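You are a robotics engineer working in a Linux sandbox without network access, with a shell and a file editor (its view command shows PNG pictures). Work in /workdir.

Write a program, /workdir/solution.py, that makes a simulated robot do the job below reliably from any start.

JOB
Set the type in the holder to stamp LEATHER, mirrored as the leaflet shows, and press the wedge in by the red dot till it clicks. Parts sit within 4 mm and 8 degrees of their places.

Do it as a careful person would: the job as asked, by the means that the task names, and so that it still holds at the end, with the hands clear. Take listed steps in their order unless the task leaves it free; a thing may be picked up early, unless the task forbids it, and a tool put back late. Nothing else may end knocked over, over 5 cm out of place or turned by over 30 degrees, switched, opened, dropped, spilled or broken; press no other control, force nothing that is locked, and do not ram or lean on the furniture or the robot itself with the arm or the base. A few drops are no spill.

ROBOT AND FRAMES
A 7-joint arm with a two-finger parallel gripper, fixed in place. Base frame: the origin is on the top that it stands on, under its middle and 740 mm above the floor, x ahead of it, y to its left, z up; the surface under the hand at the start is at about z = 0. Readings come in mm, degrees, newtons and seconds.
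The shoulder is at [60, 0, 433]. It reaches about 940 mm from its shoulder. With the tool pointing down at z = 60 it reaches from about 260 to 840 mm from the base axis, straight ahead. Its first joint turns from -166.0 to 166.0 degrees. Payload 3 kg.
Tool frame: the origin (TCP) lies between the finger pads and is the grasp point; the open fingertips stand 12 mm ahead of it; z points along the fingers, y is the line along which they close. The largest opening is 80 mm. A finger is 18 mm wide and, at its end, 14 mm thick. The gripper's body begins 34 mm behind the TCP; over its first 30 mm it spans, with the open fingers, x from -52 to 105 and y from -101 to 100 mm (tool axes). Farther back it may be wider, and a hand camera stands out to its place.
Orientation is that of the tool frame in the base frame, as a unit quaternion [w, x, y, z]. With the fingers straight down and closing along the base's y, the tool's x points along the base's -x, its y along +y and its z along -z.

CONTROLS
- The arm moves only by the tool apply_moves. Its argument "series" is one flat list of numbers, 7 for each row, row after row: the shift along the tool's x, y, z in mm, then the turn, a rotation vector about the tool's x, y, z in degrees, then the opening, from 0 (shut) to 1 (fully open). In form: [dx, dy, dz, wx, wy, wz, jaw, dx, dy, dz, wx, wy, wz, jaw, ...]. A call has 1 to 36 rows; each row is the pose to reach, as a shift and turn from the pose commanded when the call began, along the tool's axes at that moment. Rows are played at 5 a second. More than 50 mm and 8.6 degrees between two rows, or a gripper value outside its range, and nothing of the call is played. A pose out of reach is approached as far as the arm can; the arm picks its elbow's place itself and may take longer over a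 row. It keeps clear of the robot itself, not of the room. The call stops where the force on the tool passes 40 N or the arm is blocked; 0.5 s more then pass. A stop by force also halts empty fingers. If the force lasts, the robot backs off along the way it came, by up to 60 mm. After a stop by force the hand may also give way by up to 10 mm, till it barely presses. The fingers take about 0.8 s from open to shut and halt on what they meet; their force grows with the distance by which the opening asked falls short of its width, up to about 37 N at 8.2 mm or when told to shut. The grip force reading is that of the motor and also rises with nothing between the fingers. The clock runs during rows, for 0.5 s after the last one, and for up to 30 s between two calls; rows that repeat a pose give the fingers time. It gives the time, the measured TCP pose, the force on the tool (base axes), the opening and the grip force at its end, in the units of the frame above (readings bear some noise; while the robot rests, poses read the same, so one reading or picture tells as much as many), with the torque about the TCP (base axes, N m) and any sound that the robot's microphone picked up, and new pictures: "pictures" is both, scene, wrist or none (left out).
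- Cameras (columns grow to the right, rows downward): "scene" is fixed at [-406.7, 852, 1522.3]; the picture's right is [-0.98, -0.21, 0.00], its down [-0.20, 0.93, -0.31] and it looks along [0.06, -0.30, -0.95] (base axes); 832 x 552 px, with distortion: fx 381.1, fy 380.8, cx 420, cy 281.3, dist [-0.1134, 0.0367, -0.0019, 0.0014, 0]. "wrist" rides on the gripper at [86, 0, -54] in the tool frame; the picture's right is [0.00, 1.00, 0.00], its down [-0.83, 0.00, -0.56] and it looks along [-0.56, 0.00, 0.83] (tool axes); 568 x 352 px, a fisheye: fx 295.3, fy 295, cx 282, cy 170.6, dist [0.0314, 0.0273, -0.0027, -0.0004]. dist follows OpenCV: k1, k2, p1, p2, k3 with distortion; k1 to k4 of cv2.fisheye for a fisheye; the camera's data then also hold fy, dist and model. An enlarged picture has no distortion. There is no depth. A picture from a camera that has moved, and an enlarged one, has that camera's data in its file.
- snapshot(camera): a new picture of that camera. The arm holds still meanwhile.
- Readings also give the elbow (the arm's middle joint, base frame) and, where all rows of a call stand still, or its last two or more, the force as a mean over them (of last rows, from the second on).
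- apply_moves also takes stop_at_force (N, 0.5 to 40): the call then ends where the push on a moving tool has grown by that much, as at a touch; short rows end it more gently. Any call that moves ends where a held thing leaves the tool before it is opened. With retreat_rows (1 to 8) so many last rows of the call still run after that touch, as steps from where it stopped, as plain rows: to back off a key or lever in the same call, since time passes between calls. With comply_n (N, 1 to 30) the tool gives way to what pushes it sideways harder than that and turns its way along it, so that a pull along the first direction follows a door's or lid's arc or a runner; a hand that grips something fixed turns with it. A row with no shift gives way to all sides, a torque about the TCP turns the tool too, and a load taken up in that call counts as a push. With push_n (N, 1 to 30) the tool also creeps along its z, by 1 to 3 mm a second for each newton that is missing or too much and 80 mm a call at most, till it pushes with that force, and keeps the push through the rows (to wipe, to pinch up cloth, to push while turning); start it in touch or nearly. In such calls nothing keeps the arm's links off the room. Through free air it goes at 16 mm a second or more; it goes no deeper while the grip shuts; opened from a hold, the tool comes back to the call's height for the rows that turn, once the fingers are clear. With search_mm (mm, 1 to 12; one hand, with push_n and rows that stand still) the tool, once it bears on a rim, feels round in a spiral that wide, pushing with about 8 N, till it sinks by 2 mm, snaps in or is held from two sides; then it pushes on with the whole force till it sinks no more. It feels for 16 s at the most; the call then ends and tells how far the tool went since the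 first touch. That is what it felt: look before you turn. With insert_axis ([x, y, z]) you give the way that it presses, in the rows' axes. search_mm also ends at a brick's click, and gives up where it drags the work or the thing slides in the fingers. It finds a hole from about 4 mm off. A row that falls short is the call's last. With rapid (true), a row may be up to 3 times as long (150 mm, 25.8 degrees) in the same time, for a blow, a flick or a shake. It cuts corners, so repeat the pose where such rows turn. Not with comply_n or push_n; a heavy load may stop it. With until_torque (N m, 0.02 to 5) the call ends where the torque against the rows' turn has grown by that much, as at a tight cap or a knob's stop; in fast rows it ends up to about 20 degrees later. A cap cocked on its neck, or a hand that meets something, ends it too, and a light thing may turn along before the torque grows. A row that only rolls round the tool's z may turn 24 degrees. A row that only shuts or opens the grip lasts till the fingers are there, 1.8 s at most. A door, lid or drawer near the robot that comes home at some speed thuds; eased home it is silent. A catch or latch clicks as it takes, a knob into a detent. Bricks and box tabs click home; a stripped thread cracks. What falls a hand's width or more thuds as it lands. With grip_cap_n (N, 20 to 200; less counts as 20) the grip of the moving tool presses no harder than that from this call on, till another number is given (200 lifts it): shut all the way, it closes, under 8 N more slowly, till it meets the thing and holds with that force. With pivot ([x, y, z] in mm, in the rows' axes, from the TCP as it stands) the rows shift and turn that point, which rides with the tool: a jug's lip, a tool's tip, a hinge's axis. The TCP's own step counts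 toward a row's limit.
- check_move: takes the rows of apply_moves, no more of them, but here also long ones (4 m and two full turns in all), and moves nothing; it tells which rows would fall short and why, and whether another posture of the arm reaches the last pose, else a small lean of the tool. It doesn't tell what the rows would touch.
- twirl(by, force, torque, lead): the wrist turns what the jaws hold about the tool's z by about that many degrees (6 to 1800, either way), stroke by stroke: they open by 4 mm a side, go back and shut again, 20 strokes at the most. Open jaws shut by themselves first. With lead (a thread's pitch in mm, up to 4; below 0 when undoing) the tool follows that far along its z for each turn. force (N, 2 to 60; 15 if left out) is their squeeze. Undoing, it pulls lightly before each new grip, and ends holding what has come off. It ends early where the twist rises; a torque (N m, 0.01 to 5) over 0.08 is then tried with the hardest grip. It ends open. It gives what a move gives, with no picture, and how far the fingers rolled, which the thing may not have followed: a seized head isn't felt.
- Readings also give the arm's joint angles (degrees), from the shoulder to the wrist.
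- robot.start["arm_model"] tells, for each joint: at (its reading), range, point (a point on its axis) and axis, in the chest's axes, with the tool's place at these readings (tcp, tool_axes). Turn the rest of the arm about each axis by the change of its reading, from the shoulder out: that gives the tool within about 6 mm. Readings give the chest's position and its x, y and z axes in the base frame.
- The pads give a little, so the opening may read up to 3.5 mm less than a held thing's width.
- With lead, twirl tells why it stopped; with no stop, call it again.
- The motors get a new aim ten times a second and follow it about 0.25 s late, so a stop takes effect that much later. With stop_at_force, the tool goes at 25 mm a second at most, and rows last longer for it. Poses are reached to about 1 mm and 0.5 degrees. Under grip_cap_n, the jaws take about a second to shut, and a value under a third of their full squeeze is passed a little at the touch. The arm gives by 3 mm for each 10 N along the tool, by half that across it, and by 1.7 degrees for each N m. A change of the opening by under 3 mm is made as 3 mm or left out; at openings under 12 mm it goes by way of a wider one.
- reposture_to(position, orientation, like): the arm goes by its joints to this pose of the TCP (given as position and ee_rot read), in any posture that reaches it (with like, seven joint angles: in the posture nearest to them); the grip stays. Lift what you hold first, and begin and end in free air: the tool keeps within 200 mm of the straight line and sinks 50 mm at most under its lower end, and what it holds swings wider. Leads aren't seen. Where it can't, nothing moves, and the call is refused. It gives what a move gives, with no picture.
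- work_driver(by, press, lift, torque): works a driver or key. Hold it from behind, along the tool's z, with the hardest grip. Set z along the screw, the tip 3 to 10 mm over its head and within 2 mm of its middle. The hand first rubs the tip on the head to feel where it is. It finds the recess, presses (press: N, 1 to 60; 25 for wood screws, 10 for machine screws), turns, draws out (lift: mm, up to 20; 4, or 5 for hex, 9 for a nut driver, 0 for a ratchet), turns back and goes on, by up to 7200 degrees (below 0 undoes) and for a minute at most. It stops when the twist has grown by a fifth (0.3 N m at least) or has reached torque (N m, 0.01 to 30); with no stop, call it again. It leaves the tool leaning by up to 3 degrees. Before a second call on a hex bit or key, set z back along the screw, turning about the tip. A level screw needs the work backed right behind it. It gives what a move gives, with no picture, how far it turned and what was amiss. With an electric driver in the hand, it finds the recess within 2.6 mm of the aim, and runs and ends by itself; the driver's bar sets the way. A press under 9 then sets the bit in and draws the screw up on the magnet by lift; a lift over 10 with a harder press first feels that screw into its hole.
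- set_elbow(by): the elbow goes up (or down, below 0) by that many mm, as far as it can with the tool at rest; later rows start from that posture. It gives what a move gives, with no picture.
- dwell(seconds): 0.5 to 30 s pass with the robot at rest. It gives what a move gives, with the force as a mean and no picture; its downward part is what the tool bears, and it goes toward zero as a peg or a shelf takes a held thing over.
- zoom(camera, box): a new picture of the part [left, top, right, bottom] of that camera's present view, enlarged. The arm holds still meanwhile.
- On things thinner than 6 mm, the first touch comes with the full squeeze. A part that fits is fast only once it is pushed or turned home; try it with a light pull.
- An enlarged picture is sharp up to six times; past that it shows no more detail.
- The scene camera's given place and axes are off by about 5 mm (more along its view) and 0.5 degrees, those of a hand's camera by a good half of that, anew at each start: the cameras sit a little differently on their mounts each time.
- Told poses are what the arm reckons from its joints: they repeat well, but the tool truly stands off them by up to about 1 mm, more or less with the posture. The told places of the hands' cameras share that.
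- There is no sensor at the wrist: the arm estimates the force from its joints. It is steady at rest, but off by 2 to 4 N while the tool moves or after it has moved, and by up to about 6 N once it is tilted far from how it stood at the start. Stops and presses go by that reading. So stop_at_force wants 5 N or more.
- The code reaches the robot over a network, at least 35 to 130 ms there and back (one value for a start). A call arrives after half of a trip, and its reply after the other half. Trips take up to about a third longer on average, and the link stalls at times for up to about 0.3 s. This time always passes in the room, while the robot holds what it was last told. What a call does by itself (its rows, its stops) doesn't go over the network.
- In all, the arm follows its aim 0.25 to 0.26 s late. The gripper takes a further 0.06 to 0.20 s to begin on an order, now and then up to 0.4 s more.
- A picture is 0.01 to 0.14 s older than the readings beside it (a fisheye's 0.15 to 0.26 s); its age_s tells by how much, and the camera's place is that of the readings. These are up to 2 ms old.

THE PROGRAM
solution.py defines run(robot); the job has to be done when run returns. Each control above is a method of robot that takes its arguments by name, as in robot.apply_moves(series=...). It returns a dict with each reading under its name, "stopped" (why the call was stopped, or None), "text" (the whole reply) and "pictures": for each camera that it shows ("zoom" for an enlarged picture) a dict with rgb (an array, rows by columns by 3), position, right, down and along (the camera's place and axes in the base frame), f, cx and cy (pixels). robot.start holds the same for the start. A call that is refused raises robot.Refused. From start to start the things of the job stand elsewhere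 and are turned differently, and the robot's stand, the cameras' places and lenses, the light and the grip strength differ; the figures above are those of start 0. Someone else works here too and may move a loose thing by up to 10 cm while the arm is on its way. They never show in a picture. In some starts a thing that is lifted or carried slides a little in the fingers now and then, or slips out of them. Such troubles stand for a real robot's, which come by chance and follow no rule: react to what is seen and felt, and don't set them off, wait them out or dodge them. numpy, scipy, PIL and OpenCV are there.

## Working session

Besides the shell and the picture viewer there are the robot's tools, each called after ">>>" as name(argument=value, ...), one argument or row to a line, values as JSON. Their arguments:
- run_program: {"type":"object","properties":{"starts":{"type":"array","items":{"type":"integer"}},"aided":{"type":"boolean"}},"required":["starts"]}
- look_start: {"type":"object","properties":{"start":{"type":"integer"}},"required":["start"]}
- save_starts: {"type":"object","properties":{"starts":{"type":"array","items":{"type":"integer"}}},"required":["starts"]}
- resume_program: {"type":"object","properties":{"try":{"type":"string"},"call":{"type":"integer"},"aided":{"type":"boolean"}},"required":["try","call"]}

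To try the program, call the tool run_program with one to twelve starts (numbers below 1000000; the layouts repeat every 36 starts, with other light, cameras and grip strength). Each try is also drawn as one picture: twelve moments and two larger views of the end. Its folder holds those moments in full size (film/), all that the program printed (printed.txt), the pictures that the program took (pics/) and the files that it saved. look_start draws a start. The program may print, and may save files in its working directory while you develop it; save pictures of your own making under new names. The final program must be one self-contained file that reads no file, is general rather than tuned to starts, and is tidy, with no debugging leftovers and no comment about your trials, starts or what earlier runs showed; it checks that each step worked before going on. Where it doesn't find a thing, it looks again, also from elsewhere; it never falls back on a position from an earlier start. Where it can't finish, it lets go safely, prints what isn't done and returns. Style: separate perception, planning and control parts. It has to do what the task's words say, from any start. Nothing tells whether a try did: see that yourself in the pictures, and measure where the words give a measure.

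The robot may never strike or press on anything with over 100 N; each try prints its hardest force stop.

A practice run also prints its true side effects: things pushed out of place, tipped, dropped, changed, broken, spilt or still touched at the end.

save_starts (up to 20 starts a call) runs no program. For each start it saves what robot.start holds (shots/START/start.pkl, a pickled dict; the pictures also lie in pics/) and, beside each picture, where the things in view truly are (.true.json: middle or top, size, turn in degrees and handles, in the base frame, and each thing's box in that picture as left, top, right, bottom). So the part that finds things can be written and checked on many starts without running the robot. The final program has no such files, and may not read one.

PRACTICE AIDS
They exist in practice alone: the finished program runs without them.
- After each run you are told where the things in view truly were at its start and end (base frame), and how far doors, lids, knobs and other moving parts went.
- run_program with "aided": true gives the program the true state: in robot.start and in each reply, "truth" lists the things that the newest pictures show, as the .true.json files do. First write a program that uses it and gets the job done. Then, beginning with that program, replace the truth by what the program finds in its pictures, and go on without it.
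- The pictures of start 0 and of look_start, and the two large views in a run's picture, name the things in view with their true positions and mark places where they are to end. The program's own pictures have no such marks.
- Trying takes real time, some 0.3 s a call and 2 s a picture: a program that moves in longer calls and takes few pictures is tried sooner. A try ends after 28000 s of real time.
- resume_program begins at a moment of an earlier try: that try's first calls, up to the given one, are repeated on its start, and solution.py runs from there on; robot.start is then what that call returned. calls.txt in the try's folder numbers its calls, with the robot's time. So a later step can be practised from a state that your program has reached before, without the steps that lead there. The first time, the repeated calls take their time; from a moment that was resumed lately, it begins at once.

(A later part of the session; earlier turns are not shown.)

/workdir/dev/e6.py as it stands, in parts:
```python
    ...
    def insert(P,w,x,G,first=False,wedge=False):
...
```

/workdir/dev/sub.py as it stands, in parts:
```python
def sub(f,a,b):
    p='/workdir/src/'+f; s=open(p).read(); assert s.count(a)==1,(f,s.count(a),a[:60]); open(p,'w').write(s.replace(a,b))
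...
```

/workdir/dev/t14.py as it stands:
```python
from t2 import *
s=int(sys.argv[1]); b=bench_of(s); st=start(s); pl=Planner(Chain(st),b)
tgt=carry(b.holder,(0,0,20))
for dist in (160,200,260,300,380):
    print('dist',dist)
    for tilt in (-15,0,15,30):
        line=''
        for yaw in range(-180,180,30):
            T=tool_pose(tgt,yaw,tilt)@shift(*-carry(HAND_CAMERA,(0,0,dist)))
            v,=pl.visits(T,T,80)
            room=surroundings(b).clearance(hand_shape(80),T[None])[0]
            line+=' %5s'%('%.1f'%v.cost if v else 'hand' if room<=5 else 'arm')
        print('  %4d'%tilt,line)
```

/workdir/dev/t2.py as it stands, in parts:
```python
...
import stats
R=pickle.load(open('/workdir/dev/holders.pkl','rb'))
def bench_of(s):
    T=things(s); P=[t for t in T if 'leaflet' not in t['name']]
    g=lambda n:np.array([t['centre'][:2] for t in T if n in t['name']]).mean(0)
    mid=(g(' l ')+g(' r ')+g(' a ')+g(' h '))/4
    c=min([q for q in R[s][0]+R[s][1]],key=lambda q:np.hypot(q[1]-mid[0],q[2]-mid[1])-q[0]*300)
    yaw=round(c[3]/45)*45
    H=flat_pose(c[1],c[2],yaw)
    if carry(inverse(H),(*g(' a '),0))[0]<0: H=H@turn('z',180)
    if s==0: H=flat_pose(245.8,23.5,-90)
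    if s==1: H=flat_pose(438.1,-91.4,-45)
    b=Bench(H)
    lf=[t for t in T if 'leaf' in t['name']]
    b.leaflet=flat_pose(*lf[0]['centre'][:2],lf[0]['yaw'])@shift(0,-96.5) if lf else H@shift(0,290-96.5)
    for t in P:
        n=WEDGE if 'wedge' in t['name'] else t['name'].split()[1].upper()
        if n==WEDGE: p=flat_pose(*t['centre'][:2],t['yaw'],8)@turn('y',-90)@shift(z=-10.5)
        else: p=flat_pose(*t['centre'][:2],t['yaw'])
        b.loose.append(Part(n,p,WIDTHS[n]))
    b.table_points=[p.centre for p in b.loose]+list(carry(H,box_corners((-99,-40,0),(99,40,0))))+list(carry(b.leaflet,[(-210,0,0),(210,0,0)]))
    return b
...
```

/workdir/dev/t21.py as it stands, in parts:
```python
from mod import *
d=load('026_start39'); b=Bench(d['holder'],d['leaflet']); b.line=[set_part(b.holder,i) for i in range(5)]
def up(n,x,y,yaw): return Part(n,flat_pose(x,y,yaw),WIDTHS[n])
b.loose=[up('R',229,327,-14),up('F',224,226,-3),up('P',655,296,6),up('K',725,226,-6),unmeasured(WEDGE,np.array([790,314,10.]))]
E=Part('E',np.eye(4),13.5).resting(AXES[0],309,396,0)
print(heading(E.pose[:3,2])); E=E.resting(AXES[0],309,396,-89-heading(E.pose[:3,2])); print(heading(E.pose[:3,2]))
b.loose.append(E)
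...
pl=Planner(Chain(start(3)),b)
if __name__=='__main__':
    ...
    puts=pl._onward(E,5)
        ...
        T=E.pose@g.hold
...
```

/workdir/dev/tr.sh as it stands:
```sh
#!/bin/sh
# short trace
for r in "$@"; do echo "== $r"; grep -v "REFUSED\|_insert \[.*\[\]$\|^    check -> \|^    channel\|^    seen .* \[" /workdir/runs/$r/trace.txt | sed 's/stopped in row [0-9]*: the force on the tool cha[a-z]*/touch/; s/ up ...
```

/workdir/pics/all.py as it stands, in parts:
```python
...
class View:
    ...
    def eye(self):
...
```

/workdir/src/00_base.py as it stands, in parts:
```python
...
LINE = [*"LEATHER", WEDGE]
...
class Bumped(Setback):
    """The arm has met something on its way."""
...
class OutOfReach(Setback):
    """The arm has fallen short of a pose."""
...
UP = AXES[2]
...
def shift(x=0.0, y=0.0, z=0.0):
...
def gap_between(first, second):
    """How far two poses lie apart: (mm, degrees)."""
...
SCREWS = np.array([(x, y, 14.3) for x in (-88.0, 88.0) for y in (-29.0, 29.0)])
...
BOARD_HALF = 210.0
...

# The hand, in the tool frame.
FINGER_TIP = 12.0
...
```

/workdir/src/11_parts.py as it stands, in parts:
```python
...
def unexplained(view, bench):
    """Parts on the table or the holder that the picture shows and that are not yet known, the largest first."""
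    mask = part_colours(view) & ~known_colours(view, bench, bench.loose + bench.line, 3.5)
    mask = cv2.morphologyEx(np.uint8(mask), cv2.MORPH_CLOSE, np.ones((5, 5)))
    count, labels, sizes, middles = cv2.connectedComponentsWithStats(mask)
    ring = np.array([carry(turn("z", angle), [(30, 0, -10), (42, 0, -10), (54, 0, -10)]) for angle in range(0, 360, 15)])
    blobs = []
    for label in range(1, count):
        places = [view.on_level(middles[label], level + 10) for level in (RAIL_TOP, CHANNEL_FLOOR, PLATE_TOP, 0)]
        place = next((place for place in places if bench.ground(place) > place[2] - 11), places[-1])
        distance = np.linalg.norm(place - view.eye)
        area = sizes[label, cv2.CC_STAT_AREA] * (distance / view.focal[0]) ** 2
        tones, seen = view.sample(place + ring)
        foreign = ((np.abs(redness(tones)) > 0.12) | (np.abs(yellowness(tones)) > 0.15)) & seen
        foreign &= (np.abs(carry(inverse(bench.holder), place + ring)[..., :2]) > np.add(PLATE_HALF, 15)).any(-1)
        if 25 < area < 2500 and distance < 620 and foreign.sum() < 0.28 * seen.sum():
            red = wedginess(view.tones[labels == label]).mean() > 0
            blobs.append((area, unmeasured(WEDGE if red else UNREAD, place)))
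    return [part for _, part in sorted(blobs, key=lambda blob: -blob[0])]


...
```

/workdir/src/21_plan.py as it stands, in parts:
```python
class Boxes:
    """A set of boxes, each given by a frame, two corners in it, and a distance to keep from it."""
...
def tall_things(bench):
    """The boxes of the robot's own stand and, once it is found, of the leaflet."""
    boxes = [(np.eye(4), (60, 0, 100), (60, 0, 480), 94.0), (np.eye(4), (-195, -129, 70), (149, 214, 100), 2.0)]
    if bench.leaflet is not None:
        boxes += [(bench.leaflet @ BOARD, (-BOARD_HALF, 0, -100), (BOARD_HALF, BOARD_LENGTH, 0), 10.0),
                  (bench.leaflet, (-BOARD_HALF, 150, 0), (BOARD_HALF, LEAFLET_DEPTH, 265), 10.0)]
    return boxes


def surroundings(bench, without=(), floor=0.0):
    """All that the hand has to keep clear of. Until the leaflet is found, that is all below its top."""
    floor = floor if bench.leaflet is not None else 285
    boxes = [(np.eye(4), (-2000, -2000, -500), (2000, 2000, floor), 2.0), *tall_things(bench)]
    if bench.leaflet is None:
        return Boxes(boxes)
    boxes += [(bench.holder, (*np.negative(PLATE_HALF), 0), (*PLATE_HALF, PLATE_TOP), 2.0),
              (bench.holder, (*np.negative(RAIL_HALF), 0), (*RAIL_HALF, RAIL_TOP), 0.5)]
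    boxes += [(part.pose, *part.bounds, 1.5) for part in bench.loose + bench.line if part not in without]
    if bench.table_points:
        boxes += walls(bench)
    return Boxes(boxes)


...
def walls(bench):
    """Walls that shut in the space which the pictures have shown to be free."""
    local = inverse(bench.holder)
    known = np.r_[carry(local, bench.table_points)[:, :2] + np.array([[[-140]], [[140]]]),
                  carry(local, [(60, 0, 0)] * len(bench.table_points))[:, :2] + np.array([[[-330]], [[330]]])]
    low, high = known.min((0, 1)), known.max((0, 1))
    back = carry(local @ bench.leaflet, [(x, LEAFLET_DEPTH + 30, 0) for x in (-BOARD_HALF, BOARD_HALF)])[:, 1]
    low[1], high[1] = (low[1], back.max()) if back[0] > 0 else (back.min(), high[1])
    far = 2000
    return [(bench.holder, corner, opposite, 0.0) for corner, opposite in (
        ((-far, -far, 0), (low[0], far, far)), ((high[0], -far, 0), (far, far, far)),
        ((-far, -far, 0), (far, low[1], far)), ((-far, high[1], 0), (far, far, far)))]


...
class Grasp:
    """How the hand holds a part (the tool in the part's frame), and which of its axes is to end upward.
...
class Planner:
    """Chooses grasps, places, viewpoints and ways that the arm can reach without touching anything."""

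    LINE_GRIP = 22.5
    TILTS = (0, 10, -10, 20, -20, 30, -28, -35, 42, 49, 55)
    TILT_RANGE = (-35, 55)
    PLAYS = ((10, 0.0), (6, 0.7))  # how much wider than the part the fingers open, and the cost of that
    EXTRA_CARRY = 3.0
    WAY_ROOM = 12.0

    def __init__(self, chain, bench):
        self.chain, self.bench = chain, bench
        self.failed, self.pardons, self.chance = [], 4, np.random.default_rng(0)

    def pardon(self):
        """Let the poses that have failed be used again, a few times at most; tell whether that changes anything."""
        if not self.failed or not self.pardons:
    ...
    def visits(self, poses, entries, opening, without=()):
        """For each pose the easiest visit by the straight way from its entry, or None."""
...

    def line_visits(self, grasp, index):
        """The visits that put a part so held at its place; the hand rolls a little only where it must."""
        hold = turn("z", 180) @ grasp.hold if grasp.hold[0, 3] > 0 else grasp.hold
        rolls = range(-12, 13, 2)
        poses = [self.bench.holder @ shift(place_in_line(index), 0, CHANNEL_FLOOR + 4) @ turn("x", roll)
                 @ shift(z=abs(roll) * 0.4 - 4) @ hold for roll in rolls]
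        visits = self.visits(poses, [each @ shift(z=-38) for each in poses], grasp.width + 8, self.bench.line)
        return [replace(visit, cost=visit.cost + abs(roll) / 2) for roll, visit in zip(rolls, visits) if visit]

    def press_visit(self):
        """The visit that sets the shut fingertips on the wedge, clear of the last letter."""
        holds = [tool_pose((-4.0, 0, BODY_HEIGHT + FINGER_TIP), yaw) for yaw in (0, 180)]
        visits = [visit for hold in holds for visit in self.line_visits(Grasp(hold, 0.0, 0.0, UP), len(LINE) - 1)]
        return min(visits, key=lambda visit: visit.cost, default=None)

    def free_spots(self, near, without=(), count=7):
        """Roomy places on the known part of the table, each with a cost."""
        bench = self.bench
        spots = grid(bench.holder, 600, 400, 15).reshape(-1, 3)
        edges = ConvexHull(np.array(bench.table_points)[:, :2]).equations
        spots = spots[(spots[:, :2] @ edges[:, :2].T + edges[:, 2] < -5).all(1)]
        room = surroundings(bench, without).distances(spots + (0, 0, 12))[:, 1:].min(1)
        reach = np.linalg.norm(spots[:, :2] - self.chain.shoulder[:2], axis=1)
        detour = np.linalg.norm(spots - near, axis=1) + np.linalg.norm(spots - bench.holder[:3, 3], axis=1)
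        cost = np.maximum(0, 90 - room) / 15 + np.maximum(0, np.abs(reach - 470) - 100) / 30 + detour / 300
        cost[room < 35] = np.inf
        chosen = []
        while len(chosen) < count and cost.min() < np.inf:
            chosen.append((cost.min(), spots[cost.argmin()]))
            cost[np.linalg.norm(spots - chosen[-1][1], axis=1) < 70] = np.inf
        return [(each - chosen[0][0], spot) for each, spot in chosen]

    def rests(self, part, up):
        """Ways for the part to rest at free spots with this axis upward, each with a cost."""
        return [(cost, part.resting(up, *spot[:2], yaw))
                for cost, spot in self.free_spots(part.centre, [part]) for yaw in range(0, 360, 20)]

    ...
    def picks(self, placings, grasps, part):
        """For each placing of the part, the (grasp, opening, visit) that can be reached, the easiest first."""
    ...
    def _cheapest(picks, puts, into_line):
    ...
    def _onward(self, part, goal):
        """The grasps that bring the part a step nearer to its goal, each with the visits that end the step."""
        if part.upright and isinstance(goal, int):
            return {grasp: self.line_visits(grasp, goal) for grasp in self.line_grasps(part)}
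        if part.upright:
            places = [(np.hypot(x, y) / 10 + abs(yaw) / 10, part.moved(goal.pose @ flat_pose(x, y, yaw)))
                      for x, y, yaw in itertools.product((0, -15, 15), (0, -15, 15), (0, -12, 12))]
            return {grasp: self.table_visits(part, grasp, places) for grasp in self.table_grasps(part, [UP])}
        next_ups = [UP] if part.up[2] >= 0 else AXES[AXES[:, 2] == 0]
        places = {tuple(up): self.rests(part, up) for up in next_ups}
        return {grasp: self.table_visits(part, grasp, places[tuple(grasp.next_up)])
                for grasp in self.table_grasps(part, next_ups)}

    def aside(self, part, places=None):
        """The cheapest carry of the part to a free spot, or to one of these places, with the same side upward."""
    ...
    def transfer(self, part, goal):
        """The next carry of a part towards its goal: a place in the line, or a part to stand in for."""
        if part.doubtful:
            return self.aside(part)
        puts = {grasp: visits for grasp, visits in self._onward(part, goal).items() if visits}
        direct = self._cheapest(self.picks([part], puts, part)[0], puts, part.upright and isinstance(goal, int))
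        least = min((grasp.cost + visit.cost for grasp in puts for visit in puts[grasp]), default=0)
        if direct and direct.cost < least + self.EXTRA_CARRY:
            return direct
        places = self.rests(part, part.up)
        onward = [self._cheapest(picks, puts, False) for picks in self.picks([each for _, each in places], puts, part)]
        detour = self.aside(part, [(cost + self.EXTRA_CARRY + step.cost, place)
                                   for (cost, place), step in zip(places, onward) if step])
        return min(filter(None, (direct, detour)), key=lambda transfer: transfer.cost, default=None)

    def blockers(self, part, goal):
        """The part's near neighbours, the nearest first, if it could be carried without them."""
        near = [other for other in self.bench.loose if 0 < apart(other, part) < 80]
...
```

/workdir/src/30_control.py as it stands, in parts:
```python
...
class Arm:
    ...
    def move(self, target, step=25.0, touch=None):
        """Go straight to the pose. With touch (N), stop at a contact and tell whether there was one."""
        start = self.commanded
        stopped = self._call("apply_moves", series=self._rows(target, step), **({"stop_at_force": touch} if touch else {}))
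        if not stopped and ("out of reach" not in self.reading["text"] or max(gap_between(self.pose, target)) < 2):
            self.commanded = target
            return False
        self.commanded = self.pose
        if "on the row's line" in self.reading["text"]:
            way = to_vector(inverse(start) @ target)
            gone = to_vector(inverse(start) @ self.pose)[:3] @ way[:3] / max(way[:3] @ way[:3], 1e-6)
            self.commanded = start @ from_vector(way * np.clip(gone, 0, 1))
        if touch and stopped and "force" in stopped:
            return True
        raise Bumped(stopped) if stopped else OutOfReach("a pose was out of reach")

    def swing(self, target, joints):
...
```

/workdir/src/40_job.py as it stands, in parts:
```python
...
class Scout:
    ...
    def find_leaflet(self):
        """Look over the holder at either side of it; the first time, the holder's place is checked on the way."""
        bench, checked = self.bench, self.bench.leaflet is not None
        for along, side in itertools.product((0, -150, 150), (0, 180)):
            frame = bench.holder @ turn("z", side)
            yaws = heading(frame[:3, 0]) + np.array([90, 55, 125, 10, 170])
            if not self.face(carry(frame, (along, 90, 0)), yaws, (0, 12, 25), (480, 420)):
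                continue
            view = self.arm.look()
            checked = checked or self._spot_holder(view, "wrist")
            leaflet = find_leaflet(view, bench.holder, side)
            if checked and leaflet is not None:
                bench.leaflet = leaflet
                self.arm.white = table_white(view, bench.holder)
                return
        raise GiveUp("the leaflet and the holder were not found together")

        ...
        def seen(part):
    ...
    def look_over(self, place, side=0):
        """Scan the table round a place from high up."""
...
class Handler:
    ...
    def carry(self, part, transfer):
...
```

```bash
cd /workdir && grep -h "blocked" runs/02*/trace.txt | cut -c1-200 | sed 's/.*w [0-9.]* //' | sort | uniq -c; grep -h "blocked" runs/02*/calls.txt | cut -c1-300 | head -8; cat dev/t19.py; W=200 dev/tr.sh 026_start61 | grep -n "\[18 631\|-166 -645\|scan -> .*unrea\[ *-\?[0-9]\{1,2\} \|-1[0-9][0-9] " | head -20
```

```text
      1 Trying again: stopped in row 1: the arm was blocked (arm near the robot's body); the commanded pose is now the measured one.
      1 Trying again: stopped in row 2: the arm was blocked (arm near the robot's body); the commanded pose is now the measured one.
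      1 Trying again: the arm was blocked (arm near the robot's body); the commanded pose is now the measured one.
      1 Trying again: the arm was blocked (forearm on something outside); the commanded pose is now the measured one.
      1 Trying again: the arm was blocked; the commanded pose is now the measured one.
      1 stopped in row 1: the arm was blocked (arm n []
      1 stopped in row 2: the arm was blocked (arm n []
      1 the arm was blocked (arm near the robot's bo []
      1 the arm was blocked (forearm on something ou []
      1 the arm was blocked; the commanded pose is n []
from mod import *
rows=[]
for run in ('026_start61','026_start39','025_start4','025_start5','026_start4','026_start5'):
    d=load(run); b=d['bench']
    for e in d['log'][::1]:
        if e['cam']!='wrist' or not e['tag'].endswith('scan'): continue
        v=d['view'](e['n']); tr=np.array([t['centre'] for t in e['truth'] if 'centre' in t and 'leaflet' not in t['name']]).reshape(-1,3)
        T=pose(Rotation.from_quat(np.roll(e['rot'],-1)).as_matrix(),e['pos'])
        tones=cv2.GaussianBlur(v.tones,(0,0),0.8); g=yellowness(tones)-redness(tones)
        for p in unexplained(v,b):
            if p.name==WEDGE or not in_sight(v,p.centre,b,T,e['w']): continue
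            m=silhouettes(v,[p.corners]); dist=np.linalg.norm(tr-p.centre,axis=1).min() if len(tr) else 999
            rows.append((dist<35,g[m].max(),np.linalg.norm(v.eye-p.centre),run[-2:],e['n'],p.centre.round()))
t=np.array([r[1] for r in rows if r[0]]); print(len(t),np.percentile(t,[0,0.5,1,5,50]))
print([ (round(r[1],2),r[3],r[4]) for r in sorted(rows,key=lambda r:r[1]) if r[0]][:8])
for r in sorted(rows,key=lambda r:-r[1]):
    if not r[0]: print(round(float(r[1]),2),int(r[2]),r[3],r[4],r[5],end=' | ')
4: scan -> +F[224 175 12] yaw-93 +R[190 282 12] yaw22 +L[447 171 12] yaw37 +E[283 77 12] yaw-20 +unrea[ 142 -176 10]? +T[330 -4 12] yaw11
6: scan -> +P[ 294 -255 11] yaw-85 +A[ 211 -387 12] yaw10 +H[ 166 -437 12] yaw102 +wedge[ 226 -455 10]? +E[ 139 -174 12] yaw-153 -unrea
21: scan -> +unrea[ 306 -136 10]?
23: scan -> +unrea[ 306 -137 10]? -unrea
24:#103 t=143 examine unrea[ 306 -137 10]?
25: scan -> +unrea[ 307 -137 10]? -unrea
26: examine -> +unrea[ 306 -135 12] up[ 0 0 -1] yaw-14 -unrea TRUE {'name': 'letter l type', 'centre': [306.0, -135.0, 12.0], 'size': [12.0, 18.0, 23.0], 'yaw': -102.0, 'tilt': 180, 'foot_top_z': [0.0, 2
27:#111 t=154 carry unrea[ 306 -135 12] up[ 0 0 -1] yaw-14 table tilt -0->0 cost 11.1 to [ 319.3 -360. 16.1]
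52:#233 t=339 carry E[ 139 -174 12] yaw-153 table tilt -20->-20 cost 16.4 to [ 318.1 -359.3 19.6]
54:#238 t=346 carry E[ 139 -172 12] yaw-153 table tilt -20->-20 cost 16.5 to [ 321. -361. 17.]
55: scan -> +E[ 139 -172 12] yaw-153
57:#251 t=367 carry E[ 319 -360 11] yaw-120 LINE tilt -0->-0 cost 8.3 to [ 249.1 -112.5 50.8]
62: scan -> +unrea[ 243 -100 34]?
120:#575 t=963 carry A[ 319 -360 11] yaw-120 LINE tilt -0->-0 cost 8.4 to [249.1 -99. 50.8]
135: scan -> +unrea[ -17 -114 10]? +unrea[246 -59 34]? +unrea[-110 -108 10]? +unrea[128 -28 10]? +unrea[ -56 -108 10]? +unrea[ 59 -109 10]? -unrea -unrea
143: scan -> +unrea[ 66 -107 10]? +unrea[245 -60 34]? +unrea[ -86 -110 10]? -unrea -unrea -unrea -unrea -unrea -unrea -unrea -unrea -unrea -unrea
148: scan -> +unrea[ 71 -98 10]? +unrea[125 3 10]? +unrea[ 98 -65 10]? +unrea[116 -31 10]? -unrea -unrea
151: scan -> +unrea[ 61 -110 10]? +unrea[ -37 -105 10]? +unrea[ -75 -104 10]? +unrea[245 -59 34]? +unrea[-115 -122 10]? +unrea[127 12 10]? -unrea -unrea -unrea -unrea -unrea -unrea
159: scan -> +unrea[ 9 -116 10]? +unrea[-117 -104 10]? +unrea[246 -59 34]? +unrea[128 19 10]? +unrea[-69 -96 10]? +unrea[ 57 -113 10]? -unrea -unrea -unrea -unrea -unrea -unrea -unrea -unrea
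167: scan -> +unrea[ 46 -112 10]? +unrea[245 -59 34]? +unrea[ 11 -115 10]? +unrea[ -48 -107 10]? -unrea -unrea -unrea -unrea -unrea -unrea -unrea -unrea
```

```bash
cd /workdir && cat > /tmp/e1.py <<'E'
import sys; sys.path.insert(0,'/workdir/dev')
from sub import *
# 1: the carried part is no obstacle at its place
sub('21_plan.py','''    def line_visits(self, grasp, index):''','''    def line_visits(self, part, grasp, index):''')
sub('21_plan.py','''        visits = self.visits(poses, [each @ shift(z=-38) for each in poses], grasp.width + 8, self.bench.line)''',
'''        visits = self.visits(poses, [each @ shift(z=-38) for each in poses], grasp.width + 8, [part, *self.bench.line])''')
sub('21_plan.py','''        visits = [visit for hold in holds for visit in self.line_visits(Grasp(hold, 0.0, 0.0, UP), len(LINE) - 1)]''',
'''        visits = [visit for hold in holds for visit in self.line_visits(None, Grasp(hold, 0.0, 0.0, UP), len(LINE) - 1)]''')
sub('21_plan.py','self.line_visits(grasp, goal)','self.line_visits(part, grasp, goal)')
# 2: detours
sub('21_plan.py','''        onward = [self._cheapest(picks, puts, False) for picks in self.picks([each for _, each in places], puts, part)]
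        detour = self.aside(part, [(cost + self.EXTRA_CARRY + step.cost, place)
                                   for (cost, place), step in zip(places, onward) if step])
''','''        onward = [self._cheapest(picks, puts, False) for picks in self.picks([each for _, each in places], puts, part)]
        dead_ends = np.reshape([step is None for step in onward], (-1, len(self.REST_YAWS))).astype(int)
        risks = 1.5 * (np.roll(dead_ends, 1, axis=1) + np.roll(dead_ends, -1, axis=1)).ravel()
        detour = self.aside(part, [(cost + self.EXTRA_CARRY + step.cost + risk, place)
                                   for (cost, place), step, risk in zip(places, onward, risks)
                                   if step and max(gap_between(place.pose, part.pose)) > 18])
''')
sub('21_plan.py','for yaw in range(0, 360, 20)]','for yaw in self.REST_YAWS]')
sub('21_plan.py','''    EXTRA_CARRY = 3.0
''','''    REST_YAWS = range(0, 360, 20)
    EXTRA_CARRY = 3.0
''')
# 3: walls
sub('21_plan.py','np.array([[[-330]], [[330]]])','np.array([[[-170]], [[170]]])')
sub('40_job.py','''                bench.leaflet = leaflet
''','''                bench.leaflet = leaflet
                bench.table_points += [*carry(bench.holder, [(x, y, 0) for x in (-290, 290) for y in (-30, 30)]),
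                                       *carry(leaflet, [(-BOARD_HALF, 0, 0), (BOARD_HALF, 0, 0)])]
''')
sub('40_job.py','''        bench = self.bench
        stations = carry(bench.holder, [(x, y, 0) for x, y in self.STATIONS])
        bench.table_points = [*stations, *carry(bench.holder, SCREWS),
                              *carry(bench.leaflet, [(-BOARD_HALF, 0, 0), (BOARD_HALF, 0, 0)])]
        for station in stations:
            self.look_over(station)
''','''        for station in self.STATIONS:
            self.look_over(carry(self.bench.holder, (*station, 0)))
''')
sub('21_plan.py','''    if bench.table_points:
        boxes += walls(bench)
    return Boxes(boxes)''','''    return Boxes(boxes + walls(bench))''')
# 4
sub('30_control.py','''        raise Bumped(stopped) if stopped else OutOfReach("a pose was out of reach")
''','''        raise self._failure(stopped or "a pose was out of reach")

    @staticmethod
    def _failure(reason):
        return (OutOfReach if "out of reach" in reason or "the robot's body" in reason else Bumped)(reason)
''')
sub('30_control.py','''            raise Bumped(stopped)
''','''            raise self._failure(stopped)
''')
# 5
sub('00_base.py','''# The hand, in the tool frame.''','''# The deck of the robot's own stand, which overhangs the table.
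STAND = ((-195.0, -129.0, 70.0), (149.0, 214.0, 100.0))

# The hand, in the tool frame.''')
sub('21_plan.py','(np.eye(4), (-195, -129, 70), (149, 214, 100), 2.0)','(np.eye(4), *STAND, 2.0)')
sub('11_parts.py','''        if 25 < area < 2500 and distance < 620 and foreign.sum() < 0.28 * seen.sum():''',
'''        under_stand = (np.clip(place, *STAND) == place)[:2].all()
        if 25 < area < 2500 and distance < 620 and foreign.sum() < 0.28 * seen.sum() and not under_stand:''')
E
python3 /tmp/e1.py; sed -i 's/b.table_points=\[p.centre for p in b.loose\]+list(carry(H,box_corners((-99,-40,0),(99,40,0))))/b.table_points=[p.centre for p in b.loose]+list(carry(H,box_corners((-290,-30,0),(290,30,0))))/' dev/t2.py; python3 dev/t21.py | tail -1; (python3 dev/t2.py $(seq 0 2 35) > /tmp/a.txt &  python3 dev/t2.py $(seq 1 2 35) > /tmp/b.txt; wait); cat /tmp/a.txt /tmp/b.txt | sort -n | cut -c1-330
```

```text
12.848223030466857 [189.44 410.08  14.5 ] 1.7034187316894531
0 L:I(-0|0.0,6.7 v1) E:I(-0|0.6,6.7 v1) A:I(-0|0.2,6.7 v1) T:s(-0|3.7,11.7 v1)I(-0|0.0,7.5 v1) H:I(-0|0.0,7.5 v1 v1) E:s(-20|2.8,12.4 v1 v2)I(-0|0.0,7.5) R:I(-0|0.0,7.5) w:s(-35|2.8,1.5 v1 v1)I(-0|0.0,7.4 v1 v1) 5.3 1.6 0.3
1 L:I(-0|0.3,1.0) E:I(-0|0.0,1.0) A:I(-0|0.0,1.0 v1) T:I(-0|1.2,1.0) H:I(-0|0.0,1.0 v1) E:I(-0|0.0,1.0 v1) R:I(-0|1.1,1.0) w:s(-35|2.9,1.9 v1 v1)I(-0|0.0,1.0 v1 v1) 1.0 0.4 0.1
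2 L:I(-0|1.7,1.0) E:I(-0|1.8,1.0) A:I(-0|0.0,1.0 v1) T:I(-0|0.0,1.0) H:I(-0|0.0,1.0 v1) E:I(-0|0.0,1.0 v1) R:I(-0|1.1,1.0) w:s(-0|3.0,10.4 v1)s(-35|2.3,3.3 v1)I(-0|0.0,1.0 v1) 4.7 1.5 0.1
3 L:s(-0|0.4,5.6 v1)I(-0|0.0,1.0) E:I(-0|0.0,1.0) A:I(-0|0.0,1.0) T:I(-0|0.0,1.0) H:I(-0|0.0,1.0 v1) E:I(-0|0.0,1.0) R:I(-0|0.0,1.0) w:s(-0|3.4,9.2 v1)s(-35|2.7,2.1 v1)I(-0|0.0,1.0 v1) 3.8 1.9 0.1
4 L:I(-0|0.0,1.0) E:I(-0|0.0,1.0) A:I(-0|0.7,1.0) T:I(-0|0.0,1.0) H:I(-0|0.0,1.0 v1) E:I(-0|0.0,1.0) R:I(-0|0.0,1.0) w:s(-35|2.7,1.7 v1 v1)I(-0|0.0,1.0 v1) 1.0 0.5 0.0
5 L:I(-0|0.0,1.0 v1 v1) E:s(-0|0.4,5.9)I(-0|0.0,1.0) A:s(-20|3.6,5.9)I(-0|0.0,1.0) T:I(-0|1.1,1.0) H:I(-0|0.0,1.0 v1 v1) E:I(-0|0.0,1.0) R:I(-0|0.0,1.0) w:s(-28|3.9,1.5 v1 v1)I(-0|0.0,1.0 v1) 4.0 1.6 0.1
6 L:I(-0|0.0,1.0 v1) E:I(-0|0.0,1.0) A:I(-0|0.0,1.0 v1) T:I(-0|0.6,1.0) H:I(-0|0.0,1.0 v1) E:I(-0|0.0,1.0) R:I(-0|0.7,1.0) w:s(-0|1.3,10.3 v1)s(-35|2.7,1.6 v1)I(-0|0.0,1.0 v1) 2.6 1.6 0.1
7 L:s(-0|1.7,4.6)I(-0|0.0,1.0) E:I(-0|0.0,1.0) A:s(-0|3.0,4.2)I(-0|0.0,1.0) T:I(-0|0.0,1.0) H:I(-0|0.0,1.0 v1) E:I(-0|0.0,1.0 v1) R:I(-0|1.2,1.0) w:s(-35|3.7,1.4 v1 v1)I(-0|0.0,1.0 v1) 5.4 2.1 0.1
8 L:s(-0|3.6,5.3)I(-0|0.0,1.0) E:I(-0|0.0,1.0) A:I(-0|0.0,1.0 v1) T:I(-0|0.0,1.0) H:I(-0|0.0,1.0 v1) E:I(-0|0.0,1.0 v1) R:I(-0|1.6,1.0) w:s(49|4.4,0.0 v1 v1)I(-0|0.0,1.0 v1) 3.5 1.4 0.1
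9 L:I(-0|0.4,1.0) E:s(-0|0.4,4.8)I(-0|0.0,1.0) A:I(-0|0.0,1.0 v1) T:I(-0|0.4,1.0) H:s(20|2.2,5.5)I(-0|0.0,1.0 v1) E:I(-0|0.0,1.0 v1) R:I(-0|0.6,1.0) w:s(49|4.3,0.2 v1 v1)I(-0|0.0,1.0 v1) 3.8 1.6 0.1
10 L:I(-0|0.9,1.0) E:s(-0|1.3,5.3)I(-0|0.0,1.0) A:I(-0|0.0,1.0 v1) T:I(-0|0.8,1.0) H:I(-0|0.0,1.0 v1) E:I(-0|0.0,1.0) R:s(-0|0.4,5.1 v1 v1)I(-0|0.0,1.0 v1) w:s(-35|2.7,1.6 v1 v1)I(-0|0.0,1.0 v1 v1) 3.2 1.0 0.1
11 L:I(-0|1.3,1.1) E:I(-0|0.3,1.0) A:I(-0|0.0,1.0 v1) T:I(-0|0.0,1.0) H:I(-0|0.0,1.0 v1) E:I(-0|0.0,1.6 v1) R:I(-0|0.4,1.0) w:s(-28|5.9,0.3 v1 v1)I(-0|0.0,1.0 v1) 4.1 2.3 0.1
12 L:I(-0|0.1,1.0) E:I(-0|0.0,1.0) A:I(-0|0.0,1.0 v1) T:I(-0|0.3,1.0) H:s(-20|4.3,4.3 v1)I(-0|0.0,1.0) E:I(-0|0.0,1.0 v1) R:I(-0|1.2,1.0) w:s(20|2.5,10.7 v1 v1)s(49|4.1,0.5 v1)I(-0|0.0,1.0) 5.7 1.9 0.1
13 L:I(-0|0.5,1.0) E:s(-0|2.0,4.6 v1 v1)I(-0|0.0,1.0) A:I(-0|1.9,1.0 v1) T:s(-0|0.8,4.7 v1)I(-0|0.0,1.0) H:s(-20|3.5,5.9)I(-0|0.0,1.0 v1) E:I(-0|0.0,1.0 v1) R:I(-0|1.1,1.1) w:s(-28|3.9,0.8 v1 v1)I(-0|0.0,1.0 v1 v1) 6.2 1.7 0.1
14 L:I(-0|0.0,1.0) E:I(-0|0.3,1.0 v1) A:I(-0|0.0,1.0 v1) T:I(-0|0.3,1.0) H:I(-0|0.0,1.0 v1) E:I(-0|0.0,1.0) R:I(-0|1.4,1.0 v1) w:s(-28|4.2,0.3 v1)I(-0|0.0,1.0 v1) 2.4 1.3 0.1
15 L:s(-0|2.8,4.7)I(-0|0.0,1.0) E:I(-0|1.1,1.0) A:I(-0|0.0,1.0 v1) T:I(-0|1.7,1.0) H:s(-20|2.5,6.0 v1)I(-0|0.0,1.0) E:I(-0|0.0,1.0 v1) R:I(-0|0.8,1.0) w:s(-35|3.3,2.0 v1 v1)I(-0|0.0,1.0 v1) 5.0 1.6 0.1
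16 L:I(-0|0.0,1.0 v1 v1) E:s(-0|1.8,6.3)I(-0|0.0,1.0) A:I(-0|0.0,1.0 v1) T:s(20|9.9,5.4)I(-0|0.0,1.0 v1) H:I(-0|0.0,1.0 v1 v1) E:I(-0|0.0,1.3 v1) R:I(-0|0.4,1.6 v1 v1) w:s(-35|2.7,1.9 v1 v1)I(-0|0.0,1.8 v1 v1) 3.1 0.8 0.1
17 L:I(-0|0.4,1.0) E:s(-0|0.4,6.0)I(-0|0.0,1.0) A:I(-0|0.0,1.0) T:I(-0|0.0,1.0) H:I(-0|0.0,1.0 v1) E:I(-0|0.0,1.0) R:I(-0|1.6,1.0) w:s(-35|4.2,1.6 v1 v1)I(-0|0.0,1.0 v1) 3.6 1.8 0.1
18 L:I(-0|0.5,1.0) E:I(-0|0.0,1.0) A:I(-0|0.0,1.0) T:I(-0|0.0,1.0) H:I(-0|0.0,1.0 v1) E:I(-0|0.0,1.0) R:I(-0|1.2,1.0) w:s(-35|2.8,1.4 v1 v1)I(-0|0.0,1.0 v1) 0.9 0.5 0.0
19 L:I(-0|0.0,1.0) E:I(-0|0.0,1.0) A:I(-0|0.0,1.0 v1) T:I(-0|0.3,1.0 v1) H:I(-0|0.0,1.0 v1) E? R:I(-0|1.0,1.0) w:s(-35|2.7,1.4 v1 v1)I(-0|0.0,1.0 v1) 0.9 0.5 0.1
20 L:I(-0|1.4,1.0) E:s(-20|3.4,5.8 v1)I(-0|0.0,1.0) A:I(-0|1.7,1.0 v1) T:I(-0|0.3,1.0) H:I(-0|0.0,1.0 v1) E:I(-0|0.0,1.0 v1) R:s(-0|1.7,4.7)I(-0|0.0,1.0) w:s(-35|2.4,2.2 v1 v1)I(-0|0.0,1.0 v1) 3.8 1.5 0.1
21 L:I(-0|0.9,1.0) E:I(-0|0.8,1.0) A:I(-0|0.0,1.0) T:I(-0|0.0,1.0) H:I(-0|0.0,1.0 v1) E:I(-0|0.0,1.0 v1) R:s(20|6.6,4.7 v1)I(-0|0.0,1.0 v1) w:s(-35|2.8,1.4 v1 v1)I(-0|0.0,1.0 v1) 2.3 1.3 0.1
22 L:I(-0|1.9,1.0) E:I(-0|0.0,1.0) A:I(-0|0.0,1.0) T:I(-0|0.3,1.0) H:s(20|2.3,5.8)I(-0|0.0,1.0) E:I(-0|0.0,1.0 v1) R:I(-0|2.3,1.0) w:s(-35|2.7,1.5 v1 v1)I(-0|0.0,1.0 v1 v1) 4.9 1.5 0.0
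23 L:I(-0|0.0,1.0) E:I(-0|0.3,1.0) A:I(-0|0.0,1.0 v1) T:s(-0|1.2,4.7)I(-0|0.0,1.0 v1) H:I(-0|0.0,1.0 v1) E:I(-0|0.0,1.0) R:I(-0|2.9,1.0) w:s(-35|2.6,1.5 v1 v1)I(-0|0.0,1.0 v1 v1) 3.5 1.3 0.0
24 L:I(-0|0.4,1.0) E:I(-0|1.1,1.0) A:I(-0|0.0,1.0) T:I(-0|1.1,1.0) H:I(-0|0.0,1.0 v1) E:I(-0|0.0,1.0 v1) R:I(-0|1.2,1.0) w:s(-0|1.3,9.6 v1)s(49|3.9,0.1 v1 v1)I(-0|0.0,1.0 v1) 2.5 1.6 0.0
25 L:s(-20|4.0,9.7 v1)I(-0|0.0,4.8) E:I(-0|1.2,4.7) A:I(-0|0.0,4.7) T:I(-0|2.5,4.8) H:I(-0|0.0,4.8) E:s(-20|4.5,9.0 v1)I(-0|0.0,4.8) R:I(-0|0.4,4.8) w:s(-0|1.3,10.0)s(-35|2.8,1.3 v1)I(-0|0.0,4.8 v1) 6.9 1.6 0.1
26 L:s(-0|4.2,4.4)I(-0|0.0,1.0) E:s(-0|2.6,5.5)I(-0|0.0,1.0) A:I(-0|0.0,1.0 v1) T:s(-20|5.2,6.2 v1)I(-0|0.0,1.3 v1) H:I(-0|0.0,1.6 v1 v1) E:I(-0|0.0,1.9 v1) R:I(-0|0.0,2.4) w:s(-28|4.4,0.9 v1 v1)I(-0|0.0,2.6 v1 v1) 5.8 1.6 0.1
27 L:I(-0|0.4,1.0) E:s(-0|2.5,4.8)I(-0|0.0,1.0) A:I(-0|0.0,1.0 v1) T:I(-0|0.0,1.0) H:I(-0|0.0,1.0 v1) E:I(-0|0.0,1.0 v1) R:s(-0|1.9,5.3)I(-0|0.0,1.0) w:s(-0|1.3,11.7 v1)s(49|3.7,0.2 v1 v1)I(-0|0.0,1.0) 4.5 1.3 0.0
28 L:I(-0|1.1,1.0) E:s(-0|1.7,4.6)I(-0|0.0,1.0) A:I(-0|0.0,1.0) T:I(-0|0.0,1.0) H:s(-0|2.9,4.3)I(-0|0.0,1.0) E:I(-0|0.0,1.0 v1) R:s(-0|1.6,4.7)I(-0|0.0,1.0 v1) w:s(-28|4.2,1.0 v1 v1)I(-0|0.0,1.0 v1 v1) 6.3 1.7 0.1
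29 L:I(-0|1.3,1.0) E:I(-0|0.0,1.0) A:I(-0|0.0,1.0) T:I(-0|0.0,1.0) H:I(-0|0.0,1.0 v1) E:I(-0|1.7,1.0) R:I(-0|1.2,1.0) w:s(-35|2.7,1.3 v1 v1)I(-0|0.0,1.0 v1) 1.0 0.5 0.0
30 L:I(-0|0.0,1.0) E:I(-0|0.0,1.0) A:I(-0|0.0,1.0) T:I(-0|1.6,1.0 v1) H:I(-0|0.0,1.0 v1) E:I(-0|0.0,1.0 v1) R:I(-0|1.4,1.0) w:s(-28|4.2,0.6 v1 v1)I(-0|0.0,1.0 v1) 2.1 1.2 0.1
31 L:I(-0|1.3,1.0) E:s(-0|0.4,4.6)I(-0|0.0,1.0) A:I(-0|0.0,1.0 v1) T:I(-0|0.0,1.0) H:s(20|5.1,4.9)I(-0|0.0,1.0) E:I(-0|0.0,1.0 v1) R:s(-0|1.7,4.6)I(-0|0.0,1.0) wedge? 4.0 1.5 0.0
32 L:s(-0|0.7,4.8)I(-0|0.0,1.0) E:I(-0|0.4,1.0 v1) A:I(-0|0.0,1.0 v1) T:I(-0|0.0,1.0) H:s(-20|3.2,6.1 v1)I(-0|0.0,1.0) E:I(-0|0.0,1.0) R:s(-0|3.2,4.6)I(-0|0.0,1.0) w:s(-28|3.5,0.6 v1 v1)I(-0|0.0,1.0 v1) 4.9 1.4 0.1
33 L:I(-0|0.1,1.0) E:s(20|5.9,5.0)I(-0|0.0,1.0) A:I(-0|0.0,1.0 v1) T:I(-0|0.2,1.0 v1) H:s(-0|2.9,4.2)I(-0|0.0,1.0) E:I(-0|0.0,1.0 v1) R:I(-0|2.7,1.0) w:s(-0|1.3,9.7)s(-35|2.2,1.4 v1)I(-0|0.0,1.0 v1) 7.0 2.0 0.1
34 L:I(-0|0.6,1.0) E:I(-0|0.0,1.0) A:I(-0|0.0,1.0 v1) T:I(-0|0.5,1.0 v1) H:I(-0|0.0,1.0 v1) E:I(-0|0.0,1.0) R:I(-0|3.7,1.0 v1) w:s(-35|3.0,1.6 v1 v1)I(-0|0.0,1.0 v1) 2.2 1.2 0.1
35 L:I(-0|1.3,1.0) E:I(-0|0.6,1.0 v1) A:I(-0|0.0,1.0 v1) T:I(-0|0.0,1.0) H:I(-0|0.0,1.0 v1) E:I(-0|0.0,1.0 v1) R:I(-0|1.1,1.0) w:s(-0|1.3,9.5)s(-35|2.2,1.2 v1)I(-0|0.0,1.0 v1) 3.2 2.1 0.1
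```

```bash
cd /workdir && python3 dev/t14.py 25; python3 dev/t14.py 0; python3 dev/t20.py 0 1 2 3 4 5 6
```

```text
dist 160
   -15    1.7   1.9   1.7  hand  hand  hand  hand  hand  hand  hand   1.7   1.4
     0    1.3   1.3  hand  hand  hand  hand  hand  hand  hand  hand   1.3   1.3
    15    arm  hand  hand  hand   1.7   1.6   2.3   2.0   1.7  hand  hand   arm
    30   hand  hand  hand   2.2   0.5   0.1   0.2   0.6   2.3  hand  hand  hand
dist 200
   -15    1.2   1.7   1.2  hand  hand  hand  hand  hand  hand   2.6   1.6   1.1
     0    1.6   2.2   1.8  hand  hand  hand  hand  hand  hand  hand   1.7   1.6
    15    arm  hand  hand  hand   2.3   2.6   2.8   1.8  hand  hand  hand   arm
    30   hand  hand  hand   2.0   1.0   0.2   0.3   1.1   2.9  hand  hand  hand
dist 260
   -15    0.2   1.1   3.5  hand  hand  hand  hand  hand  hand   3.0   0.9   0.2
     0    3.2   3.3   2.5  hand  hand  hand  hand  hand  hand  hand   3.3   3.2
    15    3.5  hand  hand  hand   3.4  hand  hand   2.7  hand  hand  hand   3.4
    30   hand  hand  hand  hand   1.8   0.7   0.7   2.3   arm  hand  hand  hand
dist 300
   -15    0.1   0.4   3.1  hand  hand  hand  hand  hand   2.7   2.5   0.2   0.1
     0    arm   3.4   3.2  hand  hand  hand  hand  hand  hand   3.3   3.3   3.3
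    15    2.8   3.0  hand  hand  hand  hand  hand  hand  hand  hand   3.0   4.7
    30   hand  hand  hand  hand   2.0   0.7   0.8   2.6   arm  hand  hand  hand
dist 380
   -15    0.1   0.2   1.2   arm  hand  hand  hand  hand   arm   0.2   0.1   0.0
     0    arm   arm   arm  hand  hand  hand  hand  hand  hand   arm   3.1   arm
    15    arm   arm  hand  hand  hand  hand  hand  hand  hand  hand   arm   arm
    30   hand  hand  hand  hand   arm   arm   arm   arm   9.3  hand  hand  hand
dist 160
   -15    2.7   2.2   1.9  hand  hand  hand  hand  hand  hand  hand   3.8   1.7
     0    1.3   1.3  hand  hand  hand  hand  hand  hand  hand  hand  hand   1.3
    15   hand  hand  hand  hand  hand   1.7   1.9   2.1   2.1  hand  hand  hand
    30   hand  hand  hand  hand   1.6   0.6   0.1   0.3   1.1  hand  hand  hand
dist 200
   -15    1.9   1.9   3.1  hand  hand  hand  hand  hand  hand  hand   2.7   2.0
     0    1.6   1.6   2.1  hand  hand  hand  hand  hand  hand  hand  hand   1.7
    15    arm  hand  hand  hand  hand   3.0   2.9   2.6  hand  hand  hand  hand
    30   hand  hand  hand  hand   2.5   1.2   0.5   0.8   1.4  hand  hand  hand
dist 260
   -15    1.4   0.8   2.7   2.5  hand  hand  hand  hand  hand  hand   3.0   1.1
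     0    3.3   3.3   2.7  hand  hand  hand  hand  hand  hand  hand   2.6   3.0
    15    arm   arm  hand  hand  hand  hand  hand  hand  hand  hand  hand  hand
    30   hand  hand  hand  hand   arm   2.6   1.0   1.8   4.3  hand  hand  hand
dist 300
   -15   hand   0.1   1.0   arm  hand  hand  hand  hand  hand  hand   2.6   0.4
     0    3.4   3.4   3.5  hand  hand  hand  hand  hand  hand  hand   3.2   3.5
    15    3.2   3.5  hand  hand  hand  hand  hand  hand  hand  hand  hand   3.4
    30   hand  hand  hand  hand   arm   2.7   1.1   2.0   6.2  hand  hand  hand
dist 380
   -15   hand   0.1   0.2   1.2   arm  hand  hand  hand  hand   6.4   0.2  hand
     0    arm   3.4   8.5   arm  hand  hand  hand  hand  hand  hand   arm   arm
    15    arm   arm  hand  hand  hand  hand  hand  hand  hand  hand  hand   arm
    30   hand  hand  hand  hand   7.5   arm   arm   arm   5.0  hand  hand  hand
0 [244.0, -61.0, 37.0] 57 [24.0, 51.0] 3
    2 unr~ [245.3 -63.   39.5] z[-1.    0.09  0.  ] tilt 90 2.0s
    3 unr [246.1 -62.5  35.5] z[ 0. -0. -1.] tilt 180 3.9s
1 [244.0, -99.0, 35.0] 90 [24.0, 46.0] 6
    2 unr~ [244.  -98.8  32. ] z[0.02 1.   0.  ] tilt 90 1.8s
    3 unr~ [243.9 -98.8  32. ] z[-0.01 -1.    0.  ] tilt 90 3.4s
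    6 unr~ [243.9 -98.8  32. ] z[0.04 1.   0.  ] tilt 90 6.9s
2 [243.0, -84.0, 36.0] 90 [24.0, 48.0] 6
    2 unr~ [242.2 -84.4  32. ] z[-0.01 -1.    0.  ] tilt 90 1.8s
    3 unr~ [242.2 -84.4  32. ] z[-0.01 -1.    0.  ] tilt 90 3.5s
    6 unr~ [243.4 -84.4  32. ] z[-0.13 -0.99  0.  ] tilt 90 7.8s
3 [432.0, 243.0, 36.0] 57 [24.0, 48.0] 6
    2 unr~ [431.  245.7  30.5] z[-1.   -0.01  0.  ] tilt 90 1.8s
    3 unr~ [431.6 242.4  35.5] z[0. 0. 1.] tilt 0 3.3s
    6 unr~ [430.1 243.3  32. ] z[-1.  0.  0.] tilt 90 7.1s
4 [484.0, 246.0, 37.0] 58 [24.0, 51.0] 3
    2 unr~ [482.9 247.1  32. ] z[-1. -0.  0.] tilt 90 1.9s
    3 A [482.9 244.4  40.6] z[-0.04  0.82  0.57] tilt 55 3.9s
5 [245.0, -99.0, 31.0] 90 [24.0, 38.0] 5
    2 unr~ [244.3 -99.   32. ] z[-0.  1.  0.] tilt 90 1.9s
    3 unr~ [245.2 -97.5  30.5] z[0.02 1.   0.  ] tilt 90 3.8s
    5 E [244.9 -97.7  30.8] z[-0.01 -1.    0.  ] tilt 90 6.1s
6 [431.0, 215.0, 22.0] 90 [14.0, 30.0] 6
    2 unr~ [429.7 216.2  22. ] z[-0.99  0.14  0.  ] tilt 90 1.4s
    3 unr~ [429.7 215.9  22. ] z[-0.99  0.13  0.  ] tilt 90 2.9s
    6 unr [429.7 215.9  22. ] z[ 0.99 -0.1   0.  ] tilt 90 5.7s
```

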